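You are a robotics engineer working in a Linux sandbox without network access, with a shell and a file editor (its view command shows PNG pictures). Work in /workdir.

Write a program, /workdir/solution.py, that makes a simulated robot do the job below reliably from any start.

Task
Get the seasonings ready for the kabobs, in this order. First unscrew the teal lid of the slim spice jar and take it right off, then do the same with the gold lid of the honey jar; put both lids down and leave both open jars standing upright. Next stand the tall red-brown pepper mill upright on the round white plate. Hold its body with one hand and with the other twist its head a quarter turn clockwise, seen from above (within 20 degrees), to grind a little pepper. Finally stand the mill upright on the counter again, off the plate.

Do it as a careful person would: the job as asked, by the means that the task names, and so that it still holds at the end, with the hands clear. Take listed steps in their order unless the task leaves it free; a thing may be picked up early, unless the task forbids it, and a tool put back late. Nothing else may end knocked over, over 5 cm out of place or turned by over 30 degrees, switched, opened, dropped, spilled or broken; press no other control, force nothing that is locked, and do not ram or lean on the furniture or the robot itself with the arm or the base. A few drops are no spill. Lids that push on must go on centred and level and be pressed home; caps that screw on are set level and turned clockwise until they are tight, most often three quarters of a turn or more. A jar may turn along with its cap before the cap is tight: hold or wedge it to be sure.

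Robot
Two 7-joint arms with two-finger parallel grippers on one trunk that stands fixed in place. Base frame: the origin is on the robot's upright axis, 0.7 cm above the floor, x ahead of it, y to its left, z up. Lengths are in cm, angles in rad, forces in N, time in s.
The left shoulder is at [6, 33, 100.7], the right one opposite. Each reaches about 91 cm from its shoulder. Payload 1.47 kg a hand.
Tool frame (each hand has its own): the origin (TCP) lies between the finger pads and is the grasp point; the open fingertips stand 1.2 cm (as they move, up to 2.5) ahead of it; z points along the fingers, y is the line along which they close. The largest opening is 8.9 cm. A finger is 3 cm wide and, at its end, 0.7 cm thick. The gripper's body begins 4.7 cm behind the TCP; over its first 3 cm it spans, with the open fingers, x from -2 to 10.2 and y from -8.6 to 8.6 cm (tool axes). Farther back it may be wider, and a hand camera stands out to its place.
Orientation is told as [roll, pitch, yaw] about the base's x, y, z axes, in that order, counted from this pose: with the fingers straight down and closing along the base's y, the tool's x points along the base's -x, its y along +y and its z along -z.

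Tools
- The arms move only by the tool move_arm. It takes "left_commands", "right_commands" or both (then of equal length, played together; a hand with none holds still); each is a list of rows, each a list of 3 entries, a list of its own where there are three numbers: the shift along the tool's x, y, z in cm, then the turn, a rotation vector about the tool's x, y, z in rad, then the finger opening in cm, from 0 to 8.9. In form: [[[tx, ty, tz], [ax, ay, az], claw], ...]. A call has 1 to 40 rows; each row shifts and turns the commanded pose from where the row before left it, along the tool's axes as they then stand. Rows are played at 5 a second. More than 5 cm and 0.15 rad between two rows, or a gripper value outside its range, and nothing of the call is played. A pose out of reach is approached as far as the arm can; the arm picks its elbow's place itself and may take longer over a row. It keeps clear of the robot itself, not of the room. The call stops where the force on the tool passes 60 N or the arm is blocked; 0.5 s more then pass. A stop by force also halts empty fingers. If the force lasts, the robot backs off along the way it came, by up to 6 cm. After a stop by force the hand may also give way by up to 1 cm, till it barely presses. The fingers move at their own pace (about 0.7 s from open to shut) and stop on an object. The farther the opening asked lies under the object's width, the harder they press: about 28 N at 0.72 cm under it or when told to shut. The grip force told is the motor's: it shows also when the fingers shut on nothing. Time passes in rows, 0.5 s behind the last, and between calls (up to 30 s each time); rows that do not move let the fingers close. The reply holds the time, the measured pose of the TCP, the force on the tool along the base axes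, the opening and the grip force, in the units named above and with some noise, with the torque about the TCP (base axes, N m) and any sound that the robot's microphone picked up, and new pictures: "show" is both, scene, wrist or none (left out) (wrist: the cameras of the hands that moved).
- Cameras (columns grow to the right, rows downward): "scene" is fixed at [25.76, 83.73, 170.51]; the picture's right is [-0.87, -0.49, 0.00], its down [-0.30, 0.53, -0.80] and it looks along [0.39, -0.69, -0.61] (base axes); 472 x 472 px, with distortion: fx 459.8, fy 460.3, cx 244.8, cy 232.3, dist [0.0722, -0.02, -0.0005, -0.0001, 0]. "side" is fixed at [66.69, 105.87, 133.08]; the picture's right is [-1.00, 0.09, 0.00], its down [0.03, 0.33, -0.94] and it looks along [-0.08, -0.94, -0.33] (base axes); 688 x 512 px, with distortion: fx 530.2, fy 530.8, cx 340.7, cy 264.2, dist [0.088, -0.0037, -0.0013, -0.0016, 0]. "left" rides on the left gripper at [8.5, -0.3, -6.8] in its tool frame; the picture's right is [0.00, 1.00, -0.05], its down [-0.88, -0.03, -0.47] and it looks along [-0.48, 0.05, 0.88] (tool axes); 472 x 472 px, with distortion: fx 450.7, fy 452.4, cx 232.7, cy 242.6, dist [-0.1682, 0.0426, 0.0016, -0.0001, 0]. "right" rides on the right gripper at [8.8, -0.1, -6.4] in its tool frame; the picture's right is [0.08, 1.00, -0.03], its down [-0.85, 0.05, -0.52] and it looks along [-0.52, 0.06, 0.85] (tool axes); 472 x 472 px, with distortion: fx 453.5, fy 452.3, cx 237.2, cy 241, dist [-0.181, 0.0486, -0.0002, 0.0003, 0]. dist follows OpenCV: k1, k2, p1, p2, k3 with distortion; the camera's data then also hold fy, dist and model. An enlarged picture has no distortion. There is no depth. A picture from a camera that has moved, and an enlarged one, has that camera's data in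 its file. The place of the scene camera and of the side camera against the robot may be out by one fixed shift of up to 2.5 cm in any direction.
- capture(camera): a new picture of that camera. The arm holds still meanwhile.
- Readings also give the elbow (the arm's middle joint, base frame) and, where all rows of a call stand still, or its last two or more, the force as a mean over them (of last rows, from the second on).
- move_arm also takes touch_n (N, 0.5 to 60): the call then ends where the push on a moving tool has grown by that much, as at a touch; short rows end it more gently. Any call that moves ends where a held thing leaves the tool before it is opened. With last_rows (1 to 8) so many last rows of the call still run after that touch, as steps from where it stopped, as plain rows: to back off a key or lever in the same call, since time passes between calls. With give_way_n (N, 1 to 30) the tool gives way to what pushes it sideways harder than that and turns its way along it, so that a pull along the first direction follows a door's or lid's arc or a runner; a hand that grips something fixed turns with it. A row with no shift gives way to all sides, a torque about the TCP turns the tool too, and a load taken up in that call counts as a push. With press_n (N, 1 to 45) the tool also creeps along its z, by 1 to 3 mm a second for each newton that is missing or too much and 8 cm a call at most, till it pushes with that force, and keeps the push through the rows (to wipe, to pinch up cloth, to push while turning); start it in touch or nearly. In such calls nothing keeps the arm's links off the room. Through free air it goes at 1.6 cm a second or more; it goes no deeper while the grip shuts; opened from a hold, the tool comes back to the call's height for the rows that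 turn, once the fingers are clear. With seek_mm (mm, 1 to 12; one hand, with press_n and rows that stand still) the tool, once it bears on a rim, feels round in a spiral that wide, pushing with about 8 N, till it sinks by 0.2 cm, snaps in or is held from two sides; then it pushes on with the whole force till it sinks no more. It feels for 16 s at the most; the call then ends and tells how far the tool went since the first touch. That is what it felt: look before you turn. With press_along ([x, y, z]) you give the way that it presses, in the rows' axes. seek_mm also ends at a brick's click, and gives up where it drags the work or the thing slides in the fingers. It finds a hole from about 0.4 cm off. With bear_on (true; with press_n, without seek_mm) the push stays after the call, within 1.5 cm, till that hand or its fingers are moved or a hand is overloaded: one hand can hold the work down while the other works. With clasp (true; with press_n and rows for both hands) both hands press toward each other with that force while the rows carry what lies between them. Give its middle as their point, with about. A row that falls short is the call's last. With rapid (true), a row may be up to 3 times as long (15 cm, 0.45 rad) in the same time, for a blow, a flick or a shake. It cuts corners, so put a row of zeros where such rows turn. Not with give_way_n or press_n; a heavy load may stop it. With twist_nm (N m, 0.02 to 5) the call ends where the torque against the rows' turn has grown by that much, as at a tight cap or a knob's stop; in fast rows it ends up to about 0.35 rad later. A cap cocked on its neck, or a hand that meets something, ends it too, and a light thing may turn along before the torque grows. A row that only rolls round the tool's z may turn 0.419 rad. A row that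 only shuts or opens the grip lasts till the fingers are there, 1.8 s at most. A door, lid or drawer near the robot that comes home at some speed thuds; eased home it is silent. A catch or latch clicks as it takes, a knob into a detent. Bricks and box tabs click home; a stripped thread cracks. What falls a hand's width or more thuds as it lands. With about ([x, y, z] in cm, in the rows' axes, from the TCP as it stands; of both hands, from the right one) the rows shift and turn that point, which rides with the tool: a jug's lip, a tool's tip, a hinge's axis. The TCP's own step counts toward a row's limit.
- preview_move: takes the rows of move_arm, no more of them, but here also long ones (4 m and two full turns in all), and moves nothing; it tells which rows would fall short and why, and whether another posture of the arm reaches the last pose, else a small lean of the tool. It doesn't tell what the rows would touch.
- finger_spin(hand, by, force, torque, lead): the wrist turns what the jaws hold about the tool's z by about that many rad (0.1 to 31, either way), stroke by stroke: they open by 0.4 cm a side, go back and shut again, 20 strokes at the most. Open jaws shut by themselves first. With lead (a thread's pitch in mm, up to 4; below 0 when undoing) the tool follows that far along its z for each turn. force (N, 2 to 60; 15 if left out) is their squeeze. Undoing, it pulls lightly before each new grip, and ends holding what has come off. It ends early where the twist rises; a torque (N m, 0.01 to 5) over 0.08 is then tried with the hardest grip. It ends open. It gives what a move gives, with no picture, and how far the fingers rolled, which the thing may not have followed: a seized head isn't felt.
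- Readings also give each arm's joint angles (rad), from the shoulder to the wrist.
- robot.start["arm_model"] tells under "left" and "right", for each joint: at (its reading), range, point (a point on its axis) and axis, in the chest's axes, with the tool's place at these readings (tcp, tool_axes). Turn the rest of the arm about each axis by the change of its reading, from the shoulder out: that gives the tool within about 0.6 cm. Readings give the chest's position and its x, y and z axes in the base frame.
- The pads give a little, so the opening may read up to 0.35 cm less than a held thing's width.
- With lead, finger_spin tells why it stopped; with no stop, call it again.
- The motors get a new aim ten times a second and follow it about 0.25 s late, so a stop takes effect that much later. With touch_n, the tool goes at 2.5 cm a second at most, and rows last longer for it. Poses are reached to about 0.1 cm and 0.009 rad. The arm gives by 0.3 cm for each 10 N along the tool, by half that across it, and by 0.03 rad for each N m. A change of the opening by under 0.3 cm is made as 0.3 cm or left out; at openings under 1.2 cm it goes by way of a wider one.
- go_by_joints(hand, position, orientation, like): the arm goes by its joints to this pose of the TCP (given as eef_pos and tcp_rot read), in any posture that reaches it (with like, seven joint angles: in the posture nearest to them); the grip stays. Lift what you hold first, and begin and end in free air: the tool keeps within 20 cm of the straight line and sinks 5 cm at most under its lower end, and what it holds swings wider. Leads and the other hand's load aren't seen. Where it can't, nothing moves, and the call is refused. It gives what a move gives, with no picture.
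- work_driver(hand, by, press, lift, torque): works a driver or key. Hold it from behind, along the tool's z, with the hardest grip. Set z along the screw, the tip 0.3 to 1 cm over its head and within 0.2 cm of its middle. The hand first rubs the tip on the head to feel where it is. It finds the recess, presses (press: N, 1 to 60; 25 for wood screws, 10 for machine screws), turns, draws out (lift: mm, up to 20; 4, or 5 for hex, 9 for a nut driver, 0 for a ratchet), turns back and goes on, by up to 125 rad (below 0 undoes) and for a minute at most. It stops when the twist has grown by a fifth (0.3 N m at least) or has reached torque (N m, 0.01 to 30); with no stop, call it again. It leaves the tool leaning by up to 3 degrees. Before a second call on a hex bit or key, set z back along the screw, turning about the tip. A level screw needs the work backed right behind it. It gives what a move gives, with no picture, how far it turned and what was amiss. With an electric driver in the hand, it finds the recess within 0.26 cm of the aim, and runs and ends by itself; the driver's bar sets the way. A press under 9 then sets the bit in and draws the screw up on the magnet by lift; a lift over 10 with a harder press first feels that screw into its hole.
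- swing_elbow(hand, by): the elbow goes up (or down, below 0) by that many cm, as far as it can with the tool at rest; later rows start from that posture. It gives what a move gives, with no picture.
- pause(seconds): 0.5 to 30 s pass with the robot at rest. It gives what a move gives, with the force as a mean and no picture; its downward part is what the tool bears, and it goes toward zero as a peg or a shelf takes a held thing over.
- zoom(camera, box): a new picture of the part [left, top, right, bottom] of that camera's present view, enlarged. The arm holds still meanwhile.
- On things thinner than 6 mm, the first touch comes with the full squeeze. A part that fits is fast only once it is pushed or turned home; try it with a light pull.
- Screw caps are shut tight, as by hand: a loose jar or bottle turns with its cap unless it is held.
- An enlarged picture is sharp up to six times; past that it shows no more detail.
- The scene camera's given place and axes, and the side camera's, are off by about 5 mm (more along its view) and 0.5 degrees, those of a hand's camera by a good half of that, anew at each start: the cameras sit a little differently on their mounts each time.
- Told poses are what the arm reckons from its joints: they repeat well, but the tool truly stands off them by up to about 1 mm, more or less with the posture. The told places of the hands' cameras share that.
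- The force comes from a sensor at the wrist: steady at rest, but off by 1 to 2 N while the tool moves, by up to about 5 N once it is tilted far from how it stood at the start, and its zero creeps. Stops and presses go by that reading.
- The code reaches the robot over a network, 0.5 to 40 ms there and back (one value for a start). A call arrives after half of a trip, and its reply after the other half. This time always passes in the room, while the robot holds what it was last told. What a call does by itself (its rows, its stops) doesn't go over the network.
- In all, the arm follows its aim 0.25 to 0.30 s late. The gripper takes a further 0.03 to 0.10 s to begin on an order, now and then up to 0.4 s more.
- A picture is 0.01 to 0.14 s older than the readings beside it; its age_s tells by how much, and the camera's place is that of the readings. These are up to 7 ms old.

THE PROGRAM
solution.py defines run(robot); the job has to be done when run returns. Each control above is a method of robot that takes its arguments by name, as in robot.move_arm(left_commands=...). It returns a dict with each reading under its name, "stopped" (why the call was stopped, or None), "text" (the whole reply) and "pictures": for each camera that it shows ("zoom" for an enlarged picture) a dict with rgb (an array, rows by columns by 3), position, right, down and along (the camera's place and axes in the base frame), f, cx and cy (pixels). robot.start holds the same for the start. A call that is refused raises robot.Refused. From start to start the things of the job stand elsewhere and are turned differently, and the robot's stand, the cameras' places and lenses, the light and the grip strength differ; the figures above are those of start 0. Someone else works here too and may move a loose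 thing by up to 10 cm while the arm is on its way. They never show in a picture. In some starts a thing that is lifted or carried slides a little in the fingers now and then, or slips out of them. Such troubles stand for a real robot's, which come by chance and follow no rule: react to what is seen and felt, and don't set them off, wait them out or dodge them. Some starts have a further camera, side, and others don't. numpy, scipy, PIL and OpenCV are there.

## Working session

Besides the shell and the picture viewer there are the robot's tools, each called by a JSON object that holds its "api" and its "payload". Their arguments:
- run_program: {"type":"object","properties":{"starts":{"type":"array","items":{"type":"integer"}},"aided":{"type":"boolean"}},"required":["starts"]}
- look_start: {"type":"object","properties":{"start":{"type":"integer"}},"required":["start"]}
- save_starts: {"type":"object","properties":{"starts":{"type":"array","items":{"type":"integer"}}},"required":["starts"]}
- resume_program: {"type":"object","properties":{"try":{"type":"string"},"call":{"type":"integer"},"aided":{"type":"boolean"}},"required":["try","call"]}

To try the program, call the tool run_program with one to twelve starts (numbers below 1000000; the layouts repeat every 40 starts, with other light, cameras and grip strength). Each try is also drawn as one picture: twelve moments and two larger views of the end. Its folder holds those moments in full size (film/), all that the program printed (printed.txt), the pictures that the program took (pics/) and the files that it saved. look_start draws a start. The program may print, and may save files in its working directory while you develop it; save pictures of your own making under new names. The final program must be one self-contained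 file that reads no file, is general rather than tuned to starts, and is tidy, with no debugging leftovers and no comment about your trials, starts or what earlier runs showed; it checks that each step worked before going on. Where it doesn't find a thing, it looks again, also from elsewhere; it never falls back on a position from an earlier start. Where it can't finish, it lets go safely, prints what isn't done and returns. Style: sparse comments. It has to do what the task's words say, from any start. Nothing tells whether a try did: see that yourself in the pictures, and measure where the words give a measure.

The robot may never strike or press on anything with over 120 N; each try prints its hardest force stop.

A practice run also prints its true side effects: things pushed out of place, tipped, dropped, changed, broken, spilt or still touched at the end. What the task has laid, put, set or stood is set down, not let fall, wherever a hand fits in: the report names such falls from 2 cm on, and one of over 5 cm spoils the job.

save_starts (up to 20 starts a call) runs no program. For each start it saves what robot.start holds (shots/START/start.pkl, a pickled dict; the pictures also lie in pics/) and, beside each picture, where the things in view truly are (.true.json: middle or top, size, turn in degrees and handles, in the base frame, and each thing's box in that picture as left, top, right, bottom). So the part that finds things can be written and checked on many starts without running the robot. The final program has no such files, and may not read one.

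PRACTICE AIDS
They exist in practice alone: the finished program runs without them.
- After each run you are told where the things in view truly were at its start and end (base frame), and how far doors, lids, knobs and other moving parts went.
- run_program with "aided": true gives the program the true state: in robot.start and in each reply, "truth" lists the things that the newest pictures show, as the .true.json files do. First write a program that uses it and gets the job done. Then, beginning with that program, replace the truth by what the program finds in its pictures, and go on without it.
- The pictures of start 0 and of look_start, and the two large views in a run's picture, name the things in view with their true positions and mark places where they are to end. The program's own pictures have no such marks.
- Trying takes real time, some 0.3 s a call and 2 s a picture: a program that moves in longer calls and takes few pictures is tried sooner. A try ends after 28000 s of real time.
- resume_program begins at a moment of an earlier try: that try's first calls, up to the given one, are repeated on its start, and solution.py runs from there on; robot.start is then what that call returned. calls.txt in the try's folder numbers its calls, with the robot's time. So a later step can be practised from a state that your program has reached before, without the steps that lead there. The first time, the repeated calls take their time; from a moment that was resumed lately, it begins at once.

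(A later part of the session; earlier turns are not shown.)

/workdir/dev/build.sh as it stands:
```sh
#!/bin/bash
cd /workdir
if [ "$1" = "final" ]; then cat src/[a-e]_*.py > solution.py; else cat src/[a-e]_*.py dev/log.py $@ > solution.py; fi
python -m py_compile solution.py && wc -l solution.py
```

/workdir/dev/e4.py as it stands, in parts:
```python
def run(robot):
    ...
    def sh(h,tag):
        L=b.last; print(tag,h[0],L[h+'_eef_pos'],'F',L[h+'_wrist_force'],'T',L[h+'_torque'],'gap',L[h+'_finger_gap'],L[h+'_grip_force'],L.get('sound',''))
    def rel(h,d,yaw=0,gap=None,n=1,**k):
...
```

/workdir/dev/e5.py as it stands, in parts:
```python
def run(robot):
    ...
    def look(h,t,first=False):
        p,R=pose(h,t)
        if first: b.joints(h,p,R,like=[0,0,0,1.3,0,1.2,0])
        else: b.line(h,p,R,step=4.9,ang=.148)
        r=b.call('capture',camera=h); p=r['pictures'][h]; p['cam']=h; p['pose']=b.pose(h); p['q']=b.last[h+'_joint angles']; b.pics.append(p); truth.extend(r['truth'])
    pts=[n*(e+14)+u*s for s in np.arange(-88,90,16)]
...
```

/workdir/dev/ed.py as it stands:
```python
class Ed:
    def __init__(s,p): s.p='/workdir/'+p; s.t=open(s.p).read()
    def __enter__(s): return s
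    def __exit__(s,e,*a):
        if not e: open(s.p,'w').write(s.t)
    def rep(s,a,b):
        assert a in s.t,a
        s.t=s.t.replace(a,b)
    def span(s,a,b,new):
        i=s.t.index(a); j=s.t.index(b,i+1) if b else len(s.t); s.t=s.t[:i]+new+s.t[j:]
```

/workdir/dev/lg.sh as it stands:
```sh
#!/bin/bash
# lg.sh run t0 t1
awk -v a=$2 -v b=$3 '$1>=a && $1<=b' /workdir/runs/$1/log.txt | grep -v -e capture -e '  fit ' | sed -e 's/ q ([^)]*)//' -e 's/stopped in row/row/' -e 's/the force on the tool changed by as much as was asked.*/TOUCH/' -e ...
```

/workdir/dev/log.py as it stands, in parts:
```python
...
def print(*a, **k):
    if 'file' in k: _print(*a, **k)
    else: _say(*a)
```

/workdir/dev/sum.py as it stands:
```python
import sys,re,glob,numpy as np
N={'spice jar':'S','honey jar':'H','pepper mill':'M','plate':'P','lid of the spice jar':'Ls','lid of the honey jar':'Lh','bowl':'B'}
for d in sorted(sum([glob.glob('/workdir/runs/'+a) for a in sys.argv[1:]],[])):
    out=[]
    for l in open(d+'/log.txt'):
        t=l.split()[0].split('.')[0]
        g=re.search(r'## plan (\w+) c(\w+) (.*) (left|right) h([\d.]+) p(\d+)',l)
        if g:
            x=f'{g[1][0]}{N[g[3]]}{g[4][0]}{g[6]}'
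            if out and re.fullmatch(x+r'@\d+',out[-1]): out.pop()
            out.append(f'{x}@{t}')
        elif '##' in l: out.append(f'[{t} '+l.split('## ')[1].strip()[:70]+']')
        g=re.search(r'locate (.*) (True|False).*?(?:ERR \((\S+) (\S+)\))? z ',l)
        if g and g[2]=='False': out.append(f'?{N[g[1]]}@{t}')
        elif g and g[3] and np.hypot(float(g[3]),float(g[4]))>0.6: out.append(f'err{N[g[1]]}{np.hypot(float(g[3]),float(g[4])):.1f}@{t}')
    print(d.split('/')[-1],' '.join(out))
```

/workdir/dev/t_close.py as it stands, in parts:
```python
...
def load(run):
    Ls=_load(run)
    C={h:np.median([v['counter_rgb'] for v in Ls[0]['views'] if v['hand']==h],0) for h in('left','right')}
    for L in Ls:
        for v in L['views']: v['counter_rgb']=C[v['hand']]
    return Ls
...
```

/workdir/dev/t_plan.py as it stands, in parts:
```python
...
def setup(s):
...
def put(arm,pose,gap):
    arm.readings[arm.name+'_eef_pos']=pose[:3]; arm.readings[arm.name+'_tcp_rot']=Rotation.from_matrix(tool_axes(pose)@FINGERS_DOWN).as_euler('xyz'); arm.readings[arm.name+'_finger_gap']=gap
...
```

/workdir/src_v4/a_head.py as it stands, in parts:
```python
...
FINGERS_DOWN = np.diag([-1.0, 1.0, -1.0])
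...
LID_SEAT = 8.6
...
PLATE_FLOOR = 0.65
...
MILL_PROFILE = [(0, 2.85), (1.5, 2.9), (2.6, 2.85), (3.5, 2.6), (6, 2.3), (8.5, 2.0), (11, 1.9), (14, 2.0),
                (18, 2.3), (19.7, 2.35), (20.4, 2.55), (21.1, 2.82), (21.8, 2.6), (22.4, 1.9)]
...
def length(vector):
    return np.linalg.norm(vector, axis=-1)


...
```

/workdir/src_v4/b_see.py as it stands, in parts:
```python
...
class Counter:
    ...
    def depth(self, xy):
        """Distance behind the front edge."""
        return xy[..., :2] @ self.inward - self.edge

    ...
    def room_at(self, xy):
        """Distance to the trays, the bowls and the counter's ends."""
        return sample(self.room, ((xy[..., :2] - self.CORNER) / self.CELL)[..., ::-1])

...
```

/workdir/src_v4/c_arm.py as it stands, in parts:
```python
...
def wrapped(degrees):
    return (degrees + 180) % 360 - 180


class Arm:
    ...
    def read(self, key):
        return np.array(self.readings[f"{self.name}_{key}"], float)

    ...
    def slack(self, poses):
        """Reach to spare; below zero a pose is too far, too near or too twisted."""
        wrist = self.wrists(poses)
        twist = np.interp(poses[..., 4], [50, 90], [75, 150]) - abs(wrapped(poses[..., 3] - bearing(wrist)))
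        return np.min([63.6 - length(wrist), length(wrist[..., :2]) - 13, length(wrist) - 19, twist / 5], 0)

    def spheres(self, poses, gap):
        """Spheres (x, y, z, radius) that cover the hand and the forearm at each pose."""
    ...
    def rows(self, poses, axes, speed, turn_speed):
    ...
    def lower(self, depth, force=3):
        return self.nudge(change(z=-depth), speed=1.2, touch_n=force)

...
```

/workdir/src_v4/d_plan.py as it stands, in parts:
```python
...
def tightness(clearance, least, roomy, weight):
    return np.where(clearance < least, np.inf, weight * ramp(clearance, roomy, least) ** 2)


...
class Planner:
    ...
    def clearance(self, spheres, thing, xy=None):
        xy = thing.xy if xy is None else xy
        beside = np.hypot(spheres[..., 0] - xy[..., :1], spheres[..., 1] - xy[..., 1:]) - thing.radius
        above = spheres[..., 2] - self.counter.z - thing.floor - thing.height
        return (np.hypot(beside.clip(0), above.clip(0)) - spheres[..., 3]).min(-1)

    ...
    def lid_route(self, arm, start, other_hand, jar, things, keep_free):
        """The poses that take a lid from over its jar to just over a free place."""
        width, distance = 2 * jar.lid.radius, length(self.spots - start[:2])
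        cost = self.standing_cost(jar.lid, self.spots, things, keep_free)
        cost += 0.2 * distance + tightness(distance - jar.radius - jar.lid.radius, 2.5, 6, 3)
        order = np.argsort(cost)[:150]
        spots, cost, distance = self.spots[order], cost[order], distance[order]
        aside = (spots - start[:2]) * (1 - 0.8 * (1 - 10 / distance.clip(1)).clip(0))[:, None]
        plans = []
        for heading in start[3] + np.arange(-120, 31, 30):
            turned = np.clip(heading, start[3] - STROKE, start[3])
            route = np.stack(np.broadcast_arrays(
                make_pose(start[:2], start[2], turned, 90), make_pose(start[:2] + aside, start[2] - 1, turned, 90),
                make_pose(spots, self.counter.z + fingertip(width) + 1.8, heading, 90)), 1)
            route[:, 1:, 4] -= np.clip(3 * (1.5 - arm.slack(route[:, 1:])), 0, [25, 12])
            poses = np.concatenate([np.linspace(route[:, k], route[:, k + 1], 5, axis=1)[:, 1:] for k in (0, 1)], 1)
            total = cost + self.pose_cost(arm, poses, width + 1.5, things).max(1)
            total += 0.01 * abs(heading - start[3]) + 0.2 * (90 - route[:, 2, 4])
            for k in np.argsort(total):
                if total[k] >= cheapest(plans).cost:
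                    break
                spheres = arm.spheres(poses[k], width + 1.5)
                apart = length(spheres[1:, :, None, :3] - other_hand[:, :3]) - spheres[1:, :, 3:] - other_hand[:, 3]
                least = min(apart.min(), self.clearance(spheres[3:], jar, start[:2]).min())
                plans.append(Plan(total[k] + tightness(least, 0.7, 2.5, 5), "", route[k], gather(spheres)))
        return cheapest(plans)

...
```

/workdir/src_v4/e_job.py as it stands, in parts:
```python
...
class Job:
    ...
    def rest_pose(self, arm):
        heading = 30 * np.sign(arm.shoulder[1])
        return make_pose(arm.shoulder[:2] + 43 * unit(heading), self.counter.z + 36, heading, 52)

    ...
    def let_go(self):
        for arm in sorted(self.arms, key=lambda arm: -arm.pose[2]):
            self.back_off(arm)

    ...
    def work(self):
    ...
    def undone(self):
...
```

```bash
cd /workdir && sed -n 150,172p runs/024_start1020/calls.txt | tr '\n' ';'; python dev/sum.py '025_*'; cat > solution.py <<'E'
def run(robot):
    s = robot.start
    print({k: s[k] for k in ("time", "right_eef_pos", "right_tcp_rot", "right_finger_gap", "left_eef_pos", "stopped")})
    print([l for l in s["text"].split("\n") if "sound" in l.lower() or "heard" in l.lower()])
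    r = robot.capture(camera="left"); robot.capture(camera="right"); r = robot.capture(camera="scene")
    print([(t["name"], t.get("centre")) for t in r["truth"] if "jar" in t["name"] or "lid" in t["name"]])
E
```

```text
150 263.3 s move_arm;151 264.2 s move_arm;152 267.3 s move_arm;153 270.1 s move_arm;154 271.0 s move_arm;155 273.8 s move_arm;156 275.8 s move_arm;157 275.8 s capture;158 280.7 s move_arm;159 283.1 s move_arm;160 283.1 s capture;161 286.4 s move_arm;162 286.4 s capture;163 288.7 s move_arm;164 288.7 s capture;165 292.2 s move_arm;166 292.2 s capture;167 294.5 s move_arm;168 294.5 s capture;169 297.0 s move_arm;170 298.4 s move_arm;171 300.3 s move_arm;172 302.9 s move_arm;025_start1007 cSl25@42 uSl12@93 cHl25@171 uHr12@193 cHl25@279 cSl25@302 sPl60@335 cMr14@354 gMr14@393 cMr14@425 sPl60@464 [500 Done.]
025_start1020 cSr25@43 uSl12@93 cHl25@167 uHl12@202 cSl68@271 sPl60@302 cMr25@324 gMr14@369 cMl14@414 cHr25@444 sPl60@470 [500 Done.]
```

```bash
cd /workdir && sed -n 138,156p runs/024_start1020/calls.txt | tr '\n' ';'; dev/lg.sh 025_start1020 245 268 200; grep '## plan' runs/025_start1020/log.txt
```

```text
138 244.3 s move_arm;139 245.3 s move_arm;140 246.0 s move_arm;141 247.0 s move_arm;142 248.3 s move_arm;143 250.0 s move_arm;144 252.8 s move_arm;145 253.7 s move_arm;146 255.1 s move_arm;147 260.2 s move_arm;148 261.3 s move_arm;149 262.3 s move_arm;150 263.3 s move_arm;151 264.2 s move_arm;152 267.3 s move_arm;153 270.1 s move_arm;154 271.0 s move_arm;155 273.8 s move_arm;156 275.8 s move_arm; 245.8 #141 r 4  (62.13 -4.59 101.67 -71.83 90.00) gap 7.29 F (0.1 0.3 0.2) T (-0.05 0.03 0.00)  
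 247.5 #142 r 1  (62.10 -4.64 101.67 -71.48 90.00) gap 5.89 F (0.2 0.4 3.0) T (-0.05 0.00 0.02)  
 250.2 #143 r 11  (62.10 -4.63 101.74 4.68 90.40) gap 5.89 F (-0.2 0.3 2.4) T (-0.12 -0.02 0.00)  
 251.2 #144 r 2  (62.03 -4.67 102.30 4.62 90.40) gap 5.89 F (0.2 0.4 0.0) T (-0.06 0.04 0.01)  
 252.5 #145 r 4 touch6 (62.07 -4.59 104.15 4.56 90.29) gap 5.89 F (0.1 0.4 -0.2) T (-0.07 0.02 0.00)  
 255.5 #146 r 10  (66.70 7.11 94.72 34.45 78.03) gap 5.89 F (0.1 0.1 -0.1) T (0.01 0.02 0.01)  
 257.7 #147 r 10 touch3 (66.67 7.19 93.45 34.44 78.03) gap 5.89 F (0.0 0.2 0.6) T (-0.08 0.08 -0.01) row 8 (right hand): TOUCH
 258.7 #148 r 1  (66.66 7.20 93.44 34.44 78.03) gap 7.37 F (0.4 0.3 0.1) T (-0.05 0.06 0.00)  
 261.6 #149 r 11  (59.47 0.37 120.23 4.72 69.09) gap 7.37 F (0.3 0.4 0.3) T (-0.05 0.07 -0.02)  
 265.3 #150 r 15  (43.14 -54.44 127.10 -30.11 52.01) gap 8.89 F (0.2 0.6 0.0) T (-0.07 0.03 -0.05)  
 266.2 #151 l 1  (61.62 -4.32 96.15 -33.61 11.68) gap 8.89 F (-0.1 0.1 -0.1) T (0.00 -0.03 0.03)  
  43.9 ## plan carry c27 spice jar right h4.6 p25 0 (58.8 7.1) (63.7 -16.7) cpu 1
  93.2 ## plan unscrew c1 spice jar left h5.2 p12 15 (63.7 -16.6)  cpu 1
 167.9 ## plan carry c21 honey jar left h4.6 p25 0 (67.7 -3.7) (62.2 -4.6) cpu 1
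 202.5 ## plan unscrew c7 honey jar left h5.2 p12 0 (62.1 -4.6)  cpu 1
 271.6 ## plan carry c31 spice jar left h6.8 p68 0 (63.6 -16.8) (58.8 7.1) cpu 1
 302.7 ## plan slide c25 plate left h3.3 p60 0 (68.8 42.4) (65.5 27.3) cpu 2
 324.1 ## plan carry c24 pepper mill right h16.3 p25 0 (66.1 -35.0) (65.8 28.2) cpu 2
 369.7 ## plan grind c4 pepper mill right h7.0 p14 -15 (65.7 28.2) (75.0 0.0) cpu 0
 414.6 ## plan carry c17 pepper mill left h11.5 p14 0 (65.7 28.3) (72.8 59.0) cpu 0
 444.4 ## plan carry c13 honey jar right h4.6 p25 0 (62.2 -4.7) (67.7 -3.7) cpu 0
 470.1 ## plan slide c16 plate left h3.3 p60 0 (65.8 28.2) (68.8 42.4) cpu 0
```

{"api": "resume_program", "payload": {"try": "024_start1020", "call": 149, "aided": true}}

```text
start 1020: the program ran to its end; ended at 262 s after 3 calls; force stops 0; side effects: spice jar tipped; spice jar was pushed out of place; honey jar is still touched; honey jar/cap is still touched; picture: runs/026_start1020/film.png
truly, at the start (base frame, cm): spice jar middle [58.7, 7.1, 95.9], turned 93.0 degrees; honey jar middle [67.6, -3.6, 95.7], turned -113.0 degrees; pepper mill middle [66.0, -35.0, 100.7], turned -122.0 degrees; side plate middle [68.7, 42.4, 91.9], turned -105.0 degrees; head of the pepper mill middle [66.0, -35.0, 112.0], turned to -0.0 degrees (shut 0.0, open 360.0); long counter top [88.3, -1.9, 90.9], turned -2.0 degrees; lid middle [58.7, 7.1, 100.3], turned 93.0 degrees; lid middle [67.6, -3.6, 100.1], turned -113.0 degrees
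truly, at the end (base frame, cm): spice jar middle [64.8, -19.7, 93.0], turned -11.0 degrees; honey jar middle [63.0, -7.3, 95.7], turned -118.0 degrees; pepper mill middle [66.0, -35.0, 100.7], turned -122.0 degrees; side plate middle [68.7, 42.4, 91.9], turned -105.0 degrees; head of the pepper mill middle [66.0, -35.0, 112.0], turned to -0.0 degrees (shut 0.0, open 360.0); long counter top [88.3, -1.9, 90.9], turned -2.0 degrees; lid middle [62.8, -25.1, 93.9], turned 43.0 degrees; lid middle [70.9, -21.4, 91.8], turned -6.0 degrees; baking drawer middle [72.4, -0.7, 76.1], slid to 0.0 (shut 0.0, open 36.0); raw beef kabob middle [87.7, -34.0, 92.6]; pantry drawer middle [71.0, -44.7, 76.1], slid to 0.0 (shut 0.0, open 36.0); mixing bowl middle [91.9, -11.3, 96.6], turned -2.0 degrees; zucchini strip middle [84.1, 13.0, 92.1], turned 83.0 degrees; raw kabob mix middle [91.9, -11.3, 93.5]; kabob tray middle [92.2, -34.3, 91.8], turned -2.0 degrees; zucchini strip middle [90.0, 10.7, 92.1], turned 88.0 degrees
truly, parts that move: head of the pepper mill turns from 0 (shut) to 360 (open) degrees: -0 at the start, -0 to -0 on the way, -0 at the end; kitchen scale tare button slides from 0 (shut) to 2 (open) mm: -0 at the start, -0 to -0 on the way, -0 at the end; baking drawer slides from 0 (shut) to 360 (open) mm: 0 at the start, 0 to 0 on the way, 0 at the end; pantry drawer slides from 0 (shut) to 360 (open) mm: 0 at the start, 0 to 0 on the way, 0 at the end
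{'time': 262.3, 'right_eef_pos': [62.73, -25.25, 94.79], 'right_tcp_rot': [0.004, -0.002, 1.105], 'right_finger_gap': 5.89, 'left_eef_pos': [62.77, -7.05, 96.11], 'stopped': "stopped in row 3 (right hand): the force on the tool changed by as much as was asked; the commanded pose now lies on the row's line, as far along as the tool got"}
[]
[('spice jar', [64.8, -19.7, 93.0]), ('honey jar', [63.0, -7.3, 95.7]), ('lid', [62.8, -25.1, 93.9]), ('lid', [70.9, -21.4, 91.8])]
```

{"api": "resume_program", "payload": {"try": "024_start1020", "call": 146, "aided": true}}

```text
start 1020: the program ran to its end; ended at 255 s after 3 calls; force stops 0; side effects: honey jar is still touched; honey jar/cap is still touched; picture: runs/027_start1020/film.png
truly, at the start (base frame, cm): spice jar middle [58.7, 7.1, 95.9], turned 93.0 degrees; honey jar middle [67.6, -3.6, 95.7], turned -113.0 degrees; pepper mill middle [66.0, -35.0, 100.7], turned -122.0 degrees; side plate middle [68.7, 42.4, 91.9], turned -105.0 degrees; head of the pepper mill middle [66.0, -35.0, 112.0], turned to -0.0 degrees (shut 0.0, open 360.0); long counter top [88.3, -1.9, 90.9], turned -2.0 degrees; lid middle [58.7, 7.1, 100.3], turned 93.0 degrees; lid middle [67.6, -3.6, 100.1], turned -113.0 degrees
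truly, at the end (base frame, cm): spice jar middle [62.8, -17.5, 95.9], turned 80.0 degrees; honey jar middle [63.0, -7.3, 95.7], turned -118.0 degrees; pepper mill middle [66.0, -35.0, 100.7], turned -122.0 degrees; side plate middle [68.7, 42.4, 91.9], turned -105.0 degrees; head of the pepper mill middle [66.0, -35.0, 112.0], turned to -0.0 degrees (shut 0.0, open 360.0); long counter top [88.3, -1.9, 90.9], turned -2.0 degrees; lid middle [63.2, -7.3, 102.8], turned -174.0 degrees; lid middle [70.9, -21.4, 91.8], turned -6.0 degrees; baking drawer middle [72.4, -0.7, 76.1], slid to 0.0 (shut 0.0, open 36.0); mixing bowl middle [91.9, -11.3, 96.6], turned -2.0 degrees; zucchini strip middle [84.1, 13.0, 92.1], turned 83.0 degrees; raw kabob mix middle [91.9, -11.3, 93.5]; zucchini strip middle [90.0, 10.7, 92.1], turned 88.0 degrees; zucchini tray middle [92.8, 12.0, 91.8], turned 1.0 degrees; raw beef kabob middle [87.7, -34.0, 92.6]; zucchini strip middle [95.6, 13.2, 92.1], turned 93.0 degrees
truly, parts that move: head of the pepper mill turns from 0 (shut) to 360 (open) degrees: -0 at the start, -0 to -0 on the way, -0 at the end; kitchen scale tare button slides from 0 (shut) to 2 (open) mm: -0 at the start, -0 to -0 on the way, -0 at the end; baking drawer slides from 0 (shut) to 360 (open) mm: 0 at the start, 0 to 0 on the way, 0 at the end; pantry drawer slides from 0 (shut) to 360 (open) mm: 0 at the start, 0 to 0 on the way, 0 at the end
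{'time': 255.1, 'right_eef_pos': [63.15, -7.3, 104.18], 'right_tcp_rot': [0.007, 0.0, -3.087], 'right_finger_gap': 5.89, 'left_eef_pos': [62.77, -7.05, 96.12], 'stopped': None}
[]
[('spice jar', [62.8, -17.5, 95.9]), ('honey jar', [63.0, -7.3, 95.7]), ('lid', [63.2, -7.3, 102.8]), ('lid', [70.9, -21.4, 91.8])]
```

```bash
cd /workdir && dev/build.sh final; cat dev/t_plan.py; nproc; free -g | head -2; ls dev
```

```text
1508 solution.py
import sys,pickle,glob,time,json,types
from types import SimpleNamespace as NS
src=''.join(open(f).read() for f in sorted(glob.glob('src/[a-e]_*.py')))
exec(src)
def layout(s):
    T={}
    for f in glob.glob(f'shots/{s%40}/pics/*.true.json'):
        for t in json.load(open(f))['things']: T[t['name']]=t
    return T
def setup(s):
    T=layout(s); J=Job(NS(start=pickle.load(open(f'shots/{s%40}/start.pkl','rb')))); K=J.counter; c=T['long counter']
    K.z=c['top'][2]; K.inward=unit(c['yaw']); K.edge=K.inward@c['top'][:2]-35.15; u=unit(c['yaw']+90)
    d=K.depth(K.xy); a=(K.xy-c['top'][:2])@u
    K.bare=(d>0)&(d<27+2*(abs(a+9.2)<12))&(abs(a)<66)&~((a<-47)&(d>22))
    for t,n in zip(J.things,('spice jar','honey jar','pepper mill','side plate')): t.xy=np.array(T[n]['centre'][:2])
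    J.plate.radius=T['side plate']['size'][0]/2
    if s>=40:
        rng=np.random.default_rng(s)
        for t in J.things:
            for _ in range(200):
                xy=t.xy+rng.uniform(0,10)*unit(rng.uniform(0,360))
                if min(t.radius+1,7)<K.depth(xy)<26-t.radius and abs((xy-c['top'][:2])@u)<58 and all(length(xy-o.xy)>o.radius+t.radius+1.5 for o in J.things if o is not t): t.xy=xy; break
    K.chart(J.things); J.bowl.xy=c['top'][:2]+3.8*K.inward-9.3*u; J.things.append(J.bowl); J.planner=Planner(K,J.arms,J.things); return J
def put(arm,pose,gap):
    arm.readings[arm.name+'_eef_pos']=pose[:3]; arm.readings[arm.name+'_tcp_rot']=Rotation.from_matrix(tool_axes(pose)@FINGERS_DOWN).as_euler('xyz'); arm.readings[arm.name+'_finger_gap']=gap
def sim(s):
    J=setup(s); P=J.planner; log=[]; t0=time.time(); f=lambda xy:'%d,%d'%tuple(np.round(xy))
    for i in range(22):
        p=J.next_plan()
        if p is None: break
        if not np.isfinite(p.cost): log.append('FAIL:'+p.step); break
        t,arm,g,sk=p.details[:4]; nm={'spice jar':'S','honey jar':'H','pepper mill':'M','plate':'P'}.get(t.name,'LID'); A=arm.name[0]
        if nm in'SH' and not t.lid: nm=nm.lower(); P.tidied.add(t)
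        if p.step in('carry','slide') and t.home is None: t.home=t.xy
        if p.step=='carry': t.turned+=np.diff(P.carry_poses(t,arm,g,sk,p.details[4][[0,-1]])[:,3])[0]; t.xy=p.details[4][-1]; log.append(f'{nm}>{"home" if t.stray(t.xy)<3.5 else f(t.xy)}{A}'+(f'(c{p.cost:.0f})' if p.cost>40 else ''))
        elif p.step=='slide':
            t.xy=p.details[4]; log.append(f'P>{"home" if t.stray(t.xy)<3.5 else f(t.xy)}')
        elif p.step=='grind': J.ground=90; log.append(f'G{A}{p.cost:.0f}')
        else:
            tu=arm.partner; h=P.grip_pose(arm,g,sk,t.xy); put(arm,h,g.width); put(tu,P.lid_way(tu,t,t.xy,h[3])[-1]+change(z=2.5),2*t.lid.radius)
            r=P.lid_route(tu,tu.pose,arm.spheres(h,g.width),t,P.besides(t),P.grinding_room()).details; x=''
            if not len(r): log.append('FAIL:lid'); break
            t.lid.xy=r[-1][:2]; J.things.append(t.lid); t.lid=None; log.append(f'U{nm}{A}{p.cost:.0f}')
    else: log.append('FAIL:loop')
    log+=[f'FAR{j.stray(j.xy):.0f}' for j in J.jars if j.stray(j.xy)>3.5]
    return f'{s} {time.time()-t0:.0f}s n{len(log)} '+' '.join(log)
if __name__=='__main__':
    from multiprocessing import Pool
    with Pool(2) as p:
        for r in p.imap(sim,eval(sys.argv[1])): print(r,flush=True)
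2
               total        used        free      shared  buff/cache   available
Mem:               3           0           3           0           0           3
base0.py
build.sh
carries.py
e1.py
e10.py
e11.py
e2.py
e3.py
e4.py
e5.py
e6.py
e7.py
e8.py
e9.py
ed.py
ends.py
errs.py
fix.py
grinds.py
jumps.py
keep.py
lastpics.py
lg.sh
log.py
looks.py
mont.py
rect.py
res.py
slips.py
sum.py
t_close.py
t_drop.py
t_fit.py
t_plan.py
t_see.py
track.py
v1.py
v2.py
v3.py
v4.py
v_at.py
v_fit.py
v_raw.py
```

```bash
cd /workdir && cat > dev/t_mock.py <<'E'
"""Plays the whole job against a kinematic stand-in and reports the least clearances along the real rows."""
import sys,os
code=open('dev/t_plan.py').read().split('def sim(')[0].replace("'src/","os.environ.get('SRC','src')+'/")
exec(code)
class Mock:
    class Refused(Exception): pass
    def __init__(self,J,s):
        self.J=J; self.z=J.counter.z; self.rng=np.random.default_rng(s+7)
        self.w={t:np.r_[t.xy,self.z] for t in J.things}; self.on={j:j.lid for j in J.jars}
        self.held={}; self.least={}; self.ctx=''; self.target=None; self.log=[]; self.t=0
        for a in J.arms:
            a.robot=self; put(a,J.rest_pose(a),8.9); a.readings[a.name+'_joint angles']=np.zeros(7); a.readings[a.name+'_wrist_force']=np.zeros(3)
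    def note(self,what,d):
        k=(self.ctx,what)
        if d<self.least.get(k,9): self.least[k]=d
    def cyl(self,sp,t):
        p=self.w[t]; beside=length(sp[...,:2]-p[:2])-t.radius; above=sp[...,2]-p[2]-t.height
        return (np.hypot(beside.clip(0),above.clip(0))-sp[...,3]).min()
    def check(self,a,poses,gap):
        sp=a.spheres(poses,gap); load,off=self.held.get(a,(None,None))
        for t in self.w:
            if t is load or (t is self.target or t is self.tlid) and (self.close or len(a.way_out)): continue
            self.note('hand-'+t.name,self.cyl(sp,t))
        o=a.partner.spheres(a.partner.pose,a.partner.gap)
        self.note('arms',1.0*(self.ctx[:1] in 'ug')+(length(sp[...,None,:3]-o[:,:3])-sp[...,3:]-o[:,3]).min())
        K=self.J.counter
        self.note('counter',0.6+(np.hypot((-K.depth(sp)).clip(0),(sp[...,2]-self.z).clip(0))-sp[...,3]).min())
        self.note('reach',1.5+a.slack(poses).min())
        if load is not None and off is not None:
            p=poses[:,:3]+off
            for t in self.w:
                if t is load: continue
                beside=length(p[:,:2]-self.w[t][:2])-t.radius-load.radius; above=p[:,2]-self.w[t][2]-t.height
                if t is self.J.plate: beside=np.maximum(beside,-beside-2*load.radius-2.5)
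                self.note('load-'+t.name,np.maximum(beside,above).min()+(0.6 if t is self.target else 0)*1 if not(t is self.target and beside.max()<-2*load.radius) else 9)
            if load is self.tlid and length(p[-1,:2]-self.w[self.target][:2])>1:
                self.note('lid-otherhand',(np.hypot((length(p[:,None,:2]-o[:,:2])-load.radius).clip(0),(abs(p[:,None,2]+load.height/2-o[:,2])-load.height/2).clip(0))-o[:,3]).min())
            self.note('load-room',1+(K.room_at(p)-load.radius).min())
    def move_arm(self,left_commands=None,right_commands=None,touch_n=None,press_n=None,**k):
        J=self.J; a=J.arms[0 if left_commands else 1]; pos,ax,gap=a.read('eef_pos'),a.tool,a.gap; self.t+=.5
        for sh,tu,op in left_commands or right_commands:
            self.t+=.2; before=a.pose
            if op==0 and a not in self.held:
                t=min((t for t in self.w if t is not J.plate),key=lambda t:length(self.w[t][:2]-pos[:2])); off=self.w[t]-pos
                if length(off[:2])>1.5: gap=0
                elif t is J.mill:
                    gap=2*np.interp(-off[2],*np.array(MILL_PROFILE).T); self.held[a]=(t,None if a.partner in self.held else off)
                elif a.partner in self.held:
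                    lid=self.on.pop(t); self.w[lid]=self.w[t]+[0,0,LID_SEAT]; gap=2*lid.radius; self.held[a]=(lid,self.w[lid]-pos)
                else: gap=2*t.radius; self.held[a]=(t,off)
            elif op>0: self.held.pop(a,None); gap=op
            step=ax@sh; pos=pos+step; ax=ax@Rotation.from_rotvec(tu).as_matrix(); load,off=self.held.get(a,(None,None)); stop=None
            if touch_n and step[2]<0:
                onp=length(pos[:2]-self.w[J.plate][:2])<6
                low=self.z+PLATE_FLOOR*onp-off[2] if off is not None else self.z+3.3 if onp else -99
                if pos[2]<low: pos[2]=low; stop='as much as was asked'
            a.readings.update({a.name+'_eef_pos':pos,a.name+'_tcp_rot':Rotation.from_matrix(ax@FINGERS_DOWN).as_euler('xyz'),a.name+'_finger_gap':gap})
            if press_n:
                self.w[J.plate][:2]+=step[:2]
                for t in self.w:
                    if t is not J.plate: self.note('plate-'+t.name,length(self.w[t][:2]-self.w[J.plate][:2])-t.radius-J.plate.radius)
            d=a.pose-before; d[3:]=wrapped(d[3:]); self.check(a,np.linspace(before,before+d,5)[1:],gap)
            if off is not None: self.w[load]=pos+off
            if stop: return {'stopped':stop}
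        return {'stopped':None}
def sim(s):
    J=setup(s); M=Mock(J,s); t0=time.time(); nop=lambda *a,**k:None; M.close=False; M.tlid=None
    J.begin=J.notice=J.counter.colour=J.counter.register=J.counter.adjust=nop
    for a in J.arms: a.photograph=lambda:NS(remount=nop,hand='')
    def locate(t,views,within=0): t.xy=M.w[t][:2]+M.rng.normal(0,.07,2); return True
    J.locate=locate
    for step in 'carry','slide','unscrew','grind':
        def f(t,arm,g,*r,step=step,real=getattr(J,step)):
            nm={'spice jar':'S','honey jar':'H','pepper mill':'M','plate':'P'}.get(t.name,'L')
            M.ctx=f'{step[0]}{nm}{arm.name[0]}{g.pitch}#{len(M.log)}'; M.log.append(M.ctx.split('#')[0]); M.target,M.tlid,M.close=t,t.lid,True
            try: real(t,arm,g,*r)
            finally: M.close=False
        setattr(J,step,f)
    globals()['print']=lambda x:M.log.append(f'[{x}]')
    try: J.work()
    except Setback as e: M.log.append(f'FAIL {e}')
    J.let_go(); del globals()['print']
    lim=float(os.environ.get('LIM',.55))
    return f'{s} {time.time()-t0:.0f}s '+' '.join(M.log+J.undone())+''.join(f'\n     !! {s} {c} {w} {d:.1f}' for (c,w),d in M.least.items() if d<lim)
if __name__=='__main__':
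    from multiprocessing import Pool
    with Pool(2) as p:
        for r in p.imap(sim,eval(sys.argv[1])): print(r,flush=True)
E
export OMP_NUM_THREADS=1 OPENBLAS_NUM_THREADS=1; time python dev/t_mock.py "[0,1,7,20]"
```

```text
0 16s cSr25 uSr12 cHr25 uHl12 cSr25 cHr25 sPl60 cMr25 gMr14 cMl14 sPl60
1 13s uSr12 uHr12 cSl50 sPl60 cMr25 gMr14 cMl14 sPl60 cSl25
7 13s uSr12 cHr25 uHr12 cHr25 sPl60 cMr14 gMr14 cMl14 sPl60
     !! 7 uHr12#2 arms -2.4
     !! 7 uHr12#2 lid-otherhand -1.3
20 17s cSr25 uSl12 cHl25 uHl12 cSl68 sPl60 cMr25 gMr14 cMl14 cHr25 sPl60
     !! 20 uHl12#3 counter 0.5
real	0m35.920s
user	0m57.979s
sys	0m0.486s
```

```bash
cd /workdir && export OMP_NUM_THREADS=1 OPENBLAS_NUM_THREADS=1; SRC=src_v4 LIM=0.45 timeout 560 python dev/t_mock.py "range(0,64)" > /tmp/m0.txt; grep -E '!!|\[|FAIL' /tmp/m0.txt | cut -c1-220; grep -c '^[0-9]' /tmp/m0.txt
```

```text
     !! 7 uHr12#2 arms -2.4
     !! 7 uHr12#2 lid-otherhand -1.3
     !! 9 cMl14#6 reach 0.2
     !! 12 uHl12#3 hand-spice jar 0.0
     !! 12 uHl12#3 load-spice jar -0.5
     !! 17 uHl12#2 hand-pepper mill 0.4
     !! 22  reach 0.3
     !! 22 uSl12#1 reach 0.4
     !! 22 cSr68#2 reach 0.3
     !! 22 sPr60#4 reach 0.3
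     !! 22 sPr60#8 reach 0.3
     !! 33 uHl12#3 hand-spice jar -0.2
     !! 33 cMr25#5 load-room -0.9
     !! 38  reach 0.4
     !! 38 cSr68#0 reach 0.4
     !! 38 uSl12#1 reach 0.4
     !! 38 uHl12#2 reach -0.1
     !! 38 cMl14#5 reach 0.4
     !! 47 uSr12#1 hand-bowl 0.3
     !! 47 cSl68#3 hand-honey jar 0.4
     !! 49 sPr60#5 reach 0.3
     !! 49 cMr25#6 reach -0.2
     !! 49 gMl14#7 reach 0.3
     !! 49 sPl48#9 reach 0.3
     !! 52 uHl12#5 load-spice jar 0.1
     !! 57 uSl12#1 hand-pepper mill 0.3
     !! 62 cMr68#0 reach 0.4
     !! 62 cSr68#1 reach 0.2
     !! 62 cLr80#5 reach 0.2
     !! 62 cHr68#6 reach 0.3
     !! 62 cMl14#9 reach 0.3
64
```

```bash
cd /workdir && export OMP_NUM_THREADS=1 OPENBLAS_NUM_THREADS=1; PYTHONPATH=dev python - <<'E'
from ed import Ed
with Ed('src/d_plan.py') as e:
    e.rep('''        order = np.argsort(cost)[:150]
''','''        paths = np.linspace(start[None, :2], self.spots, 30, axis=1)
        for thing in things:
            if not thing.flat:
                gaps = thing.gap(jar.lid, paths)
                cost += tightness(gaps.min(1), min(2.2, gaps[0, 0] - 0.1), 4, 4)
        order = np.argsort(cost)[:150]
''')
    e.rep('''            poses = np.concatenate([np.linspace(route[:, k], route[:, k + 1], 5, axis=1)[:, 1:] for k in (0, 1)], 1)
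''','''            poses = np.hstack([np.linspace(route[:, k], route[:, k + 1], 9 + 8 * k, axis=1)[:, 1:] for k in (0, 1)])
''')
    e.rep('''                apart = length(spheres[1:, :, None, :3] - other_hand[:, :3]) - spheres[1:, :, 3:] - other_hand[:, 3]
                least = min(apart.min(), self.clearance(spheres[3:], jar, start[:2]).min())
''','''                apart = length(spheres[3:, :, None, :3] - other_hand[:, :3]) - spheres[3:, :, 3:] - other_hand[:, 3]
                least = min(apart.min(), self.clearance(spheres[7:], jar, start[:2]).min())
''')
E
sed -i "s/self.note('reach',1.5+/self.note('reach',2.2+/" dev/t_mock.py
LIM=0.5 python dev/t_mock.py "[7,12,17,33,47,52,57,20]"
python - <<'E'
L=[l.split() for l in open('runs/024_start1007/calls.txt')]
print(' '.join(f"{l[0]}:{l[3][0]}{float(l[1])-float(p[1]):.0f}" if l[3][0]!='c' else f'[C{float(l[1]):.0f}]' for p,l in zip(L,L[1:]) if int(l[0])>34))
E
```

```text
7 8s uSr12 cHr25 uHr12 cHr25 sPl60 cMr14 gMr14 cMl14 sPl60
12 10s cSl25 uSl12 cHl25 uHl12 cSl68 cHr25 sPl60 cMr25 gMr14 cMl14 sPl60
     !! 12 uHl12#3 counter 0.5
     !! 12 cMr25#7 load-room -1.0
17 8s uSr12 cHr25 uHl12 cHr25 sPl60 cMl25 gMr14 cMl14 sPl60
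     !! 17 uHl12#2 hand-pepper mill 0.4
33 13s cSr25 uSr12 cHr25 uHl12 sPl60 cMr25 gMr14 cMl25 cHr25 sPl60 cSr25
     !! 33 uHl12#3 hand-spice jar -0.2
     !! 33 uHl12#3 counter 0.5
     !! 33 cMr25#5 load-room -0.9
47 8s cSl68 uSr12 uHr12 cSl68 sPl60 cMr14 gMr14 cMl14 sPl60
     !! 47 uSr12#1 hand-bowl 0.3
     !! 47 cSl68#3 hand-honey jar 0.4
52 12s cSl25 uSl12 cSl25 cHl25 uHl12 cHl25 sPl60 cMl25 gMr14 cMl14 sPl60 cSl25
     !! 52 uHl12#4 counter 0.5
57 10s cSr25 uSl12 cHl25 uHr12 cSl68 sPl60 cMl25 gMr14 cMl14 sPl60
     !! 57 uSl12#1 hand-pepper mill 0.3
20 10s cSr25 uSl12 cHl25 uHl12 cSl68 sPl60 cMr25 gMr14 cMl14 cHr25 sPl60
     !! 20 uHl12#3 counter 0.5
35:m4 [C64] 37:m2 [C66] 39:m3 40:m3 [C72] 42:m2 [C75] 44:m2 45:m2 46:m1 47:m4 48:m2 49:m1 50:m2 51:m2 [C91] 53:m4 [C94] 55:m3 56:g5 57:m5 [C108] 59:m2 [C110] 61:m2 62:m2 [C114] 64:m4 65:m3 66:m2 67:m2 68:m3 69:m1 70:m1 71:m1 72:m2 73:m1 74:m3 75:m1 76:m1 77:m1 78:m1 79:m2 80:m3 81:m1 82:m1 83:m1 84:m1 85:m1 86:m3 87:m1 88:m1 89:m3 90:m2 91:m1 92:m3 93:m2 94:m1 95:m3 96:m2 [C170] 98:m4 [C173] 100:m2 [C176] 102:m2 [C177] 104:m2 105:m2 106:m1 107:m1 108:m2 109:m1 110:m2 111:m2 [C190] 113:m4 [C194] 115:m2 116:m6 [C202] 118:m4 [C207] 120:m2 121:m2 [C211] 123:m5 124:m1 125:m2 126:m2 127:m3 128:m1 129:m1 130:m1 131:m1 132:m1 133:m3 134:m1 135:m1 136:m1 137:m1 138:m1 139:m3 140:m1 141:m1 142:m1 143:m1 144:m2 145:m3 146:m1 147:m1 148:m5 149:m3 150:m1 151:m4 152:m2 153:m1 154:m3 155:m4 156:m2 [C276] 158:m6 [C281] 160:m2 [C284] 162:m2 [C286] 164:m2 165:m2 166:m1 167:m1 168:m2 169:m1 170:m2 171:m2 [C299] 173:m4 [C303] 175:m3 [C306] 177:m3 178:m5 [C314] 180:m2 [C315] 182:m2 183:m2 184:m1 185:m4 186:m2 187:m1 188:m2 189:m2 [C331] 191:m3 [C334] 193:m3 [C337] 195:m1 196:m2 [C341] 198:m4 199:m1 200:m2 201:m2 [C350] 203:m4 [C353] 205:m3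 206:m4 [C360] 208:m3 [C363] 210:m2 211:m2 212:m2 213:m3 214:m5 215:m2 216:m3 217:m4 218:m1 219:m2 220:m2 [C390] 222:m5 223:m4 [C398] 225:m3 226:m6 [C407] 228:m2 [C410] 230:m2 231:m2 232:m3 233:m2 234:m2 235:m4 236:m1 237:m2 238:m2 239:m1 240:m3 241:m3 [C436] 243:m5 244:m4 [C445] 246:m3 247:m6 [C454] 249:m2 [C455] 251:m1 252:m2 253:m5 254:m2 [C466] 256:m3 [C468] 258:m3 259:m6 [C477] 261:m1 262:m2 263:m5 264:m2 [C487] 266:m3 [C490] 268:m3 [C493] 270:m2 [C496] 272:m2 273:m2 274:m1 275:m5 276:m5 277:m1 278:m3 279:m2 [C516] 281:m3 [C519] 283:m3 [C522] 285:m3 [C525] 287:m1 288:m2 [C529] 290:m4 291:m1 292:m3 293:m3 [C539] 295:m2 [C541] 297:m3 [C545] 299:m3 300:m3
```

```bash
cd /workdir && cat > solution.py <<'E'
def run(robot):
    print(robot.start["text"][:1500])
E
sed -i 's/if d<self.least.get(k,9): self.least\[k\]=d/if d<self.least.get(k,9): self.least[k]=d; self.where[k]=" ".join(f.name for f in traceback.extract_stack()[-8:-5])+" "+str(np.round(self.a.pose,1))+self.a.name/; s/self.held={};/self.held={}; self.where={};/; s/^import sys,os/import sys,os,traceback/; s/sp=a.spheres(poses,gap); load/self.a=a; sp=a.spheres(poses,gap); load/; s/{w} {d:.1f}/{w} {d:.1f} {M.where[c,w]}/' dev/t_mock.py; export OMP_NUM_THREADS=1 OPENBLAS_NUM_THREADS=1; LIM=0.45 python dev/t_mock.py "[12,17,33,47,57]"
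```

```text
12 10s cSl25 uSl12 cHl25 uHl12 cSl68 cHr25 sPl60 cMr25 gMr14 cMl14 sPl60
     !! 12 cMr25#7 load-room -1.0 carry haul move [ 79.8  -2.5 111.5  22.5  25. ]right
17 7s uSr12 cHr25 uHl12 cHr25 sPl60 cMl25 gMr14 cMl14 sPl60
     !! 17 uHl12#2 hand-pepper mill 0.4 touch_down lower nudge [ 72.7 -12.2  93.5 -28.5  80.9]right
33 14s cSr25 uSr12 cHr25 uHl12 sPl60 cMr25 gMr14 cMl25 cHr25 sPl60 cSr25
     !! 33 uHl12#3 hand-spice jar -0.2 touch_down lower nudge [67.1  7.5 93.  17.8 78. ]right
     !! 33 cMr25#5 load-room -0.9 carry haul move [ 74.7   9.8 111.4  31.9  25. ]right
47 9s cSl68 uSr12 uHr12 cSl68 sPl60 cMr14 gMr14 cMl14 sPl60
     !! 47 uSr12#1 hand-bowl 0.3 touch_down lower nudge [ 69.4   3.6  93.4 -19.4  81. ]left
     !! 47 cSl68#3 hand-honey jar 0.4 travel rise move [ 66.3  18.  104.2  33.   68. ]left
57 11s cSr25 uSl12 cHl25 uHr12 cSl68 sPl60 cMl25 gMr14 cMl14 sPl60
     !! 57 uSl12#1 hand-pepper mill 0.3 touch_down lower nudge [ 66.7 -12.5  93.8 -72.1  90. ]right
```

{"api": "resume_program", "payload": {"try": "024_start1007", "call": 251}}

```text
start 1007: the program ran to its end; ended at 457 s after 0 calls; force stops 0; side effects: plate was pushed out of place; picture: runs/028_start1007/film.png
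truly, at the start (base frame, cm): spice jar middle [65.1, 16.8, 95.9], turned -8.0 degrees; honey jar middle [68.3, 5.1, 95.7], turned 107.0 degrees; pepper mill middle [69.9, -7.1, 100.7], turned 14.0 degrees; side plate middle [60.8, 42.9, 91.8], turned 140.0 degrees; head of the pepper mill middle [69.9, -7.1, 112.0], turned to -0.0 degrees (shut 0.0, open 360.0); long counter top [86.5, 4.5, 90.9], turned 3.0 degrees; lid middle [65.1, 16.8, 100.3], turned -8.0 degrees; lid middle [68.3, 5.1, 100.1], turned 107.0 degrees
truly, at the end (base frame, cm): spice jar middle [65.1, 16.9, 95.9], turned 4.0 degrees; honey jar middle [68.4, 5.0, 95.7], turned 108.0 degrees; pepper mill middle [60.8, 32.3, 101.3], turned 39.0 degrees; side plate middle [60.8, 32.6, 91.8], turned 139.0 degrees; head of the pepper mill middle [60.8, 32.3, 112.6], turned to 89.6 degrees (shut 0.0, open 360.0); long counter top [86.5, 4.5, 90.9], turned 3.0 degrees; zucchini strip middle [80.4, 20.0, 92.1], turned 78.0 degrees; zucchini strip middle [86.1, 17.1, 92.1], turned 83.0 degrees; fork middle [64.3, 36.8, 74.1], turned 5.0 degrees; fork middle [64.0, 41.8, 74.1], turned 0.0 degrees; zucchini tray middle [89.0, 18.1, 91.8], turned -4.0 degrees; cutlery drawer middle [65.1, 47.8, 76.1], slid to 3.34 (shut 0.0, open 36.0); zucchini strip middle [91.9, 19.2, 92.1], turned 88.0 degrees; teaspoon middle [61.7, 47.7, 73.8], turned 7.0 degrees; baking drawer middle [70.5, 4.5, 76.1], slid to 0.0 (shut 0.0, open 36.0); lid middle [65.2, 62.8, 91.6], turned 48.0 degrees
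truly, parts that move: head of the pepper mill turns from 0 (shut) to 360 (open) degrees: -0 at the start, -0 to 89.6 on the way, 89.6 at the end; kitchen scale tare button slides from 0 (shut) to 2 (open) mm: -0 at the start, -0 to -0 on the way, -0 at the end; baking drawer slides from 0 (shut) to 360 (open) mm: 0 at the start, 0 to 0 on the way, 0 at the end; cutlery drawer slides from 0 (shut) to 360 (open) mm: 33.4 at the start, 33.4 to 33.4 on the way, 33.4 at the end; pantry drawer slides from 0 (shut) to 360 (open) mm: 0 at the start, 0 to 0 on the way, 0 at the end
time: 456.5
left_eef_pos: [43.18, 54.5, 126.93]
left_tcp_rot: [0.0, 0.66, -2.616]
left_wrist_force: [-1.0, -0.4, -1.5]
left_torque: [0.11, -0.25, -0.01]
left_finger_gap: 8.88
left_grip_force: 0.0
left_joint angles: [0.058, -0.6, -0.351, 1.937, -0.368, 1.131, 0.271]
left_elbow: [-6.3, 35.49, 127.7]
right_eef_pos: [56.21, 26.66, 105.06]
right_tcp_rot: [0.016, 1.327, -2.258]
right_wrist_force: [0.1, 0.3, -0.9]
right_torque: [0.05, -0.08, 0.02]
right_finger_gap: 7.48
right_grip_force: 0.1
right_joint angles: [3.061, -1.381, -1.553, 1.559, -2.522, 0.663, 1.211]
right_elbow: [35.11, -30.1, 106.31]
right hand out of reach, approached as far as the arm can: row 1 (row 1: joint 1 at its end (1 is at the shoulder); short by 0.5 cm and 0.0 rad)
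right joints allow a turn about the tool's z of: [1.92, -4.363]
chest position: [-0.0, 0.01, 100.7]
chest axes: [[1.0, 0.0, 0.0], [0.0, 1.0, 0.0], [0.0, 0.0, 1.0]]
```

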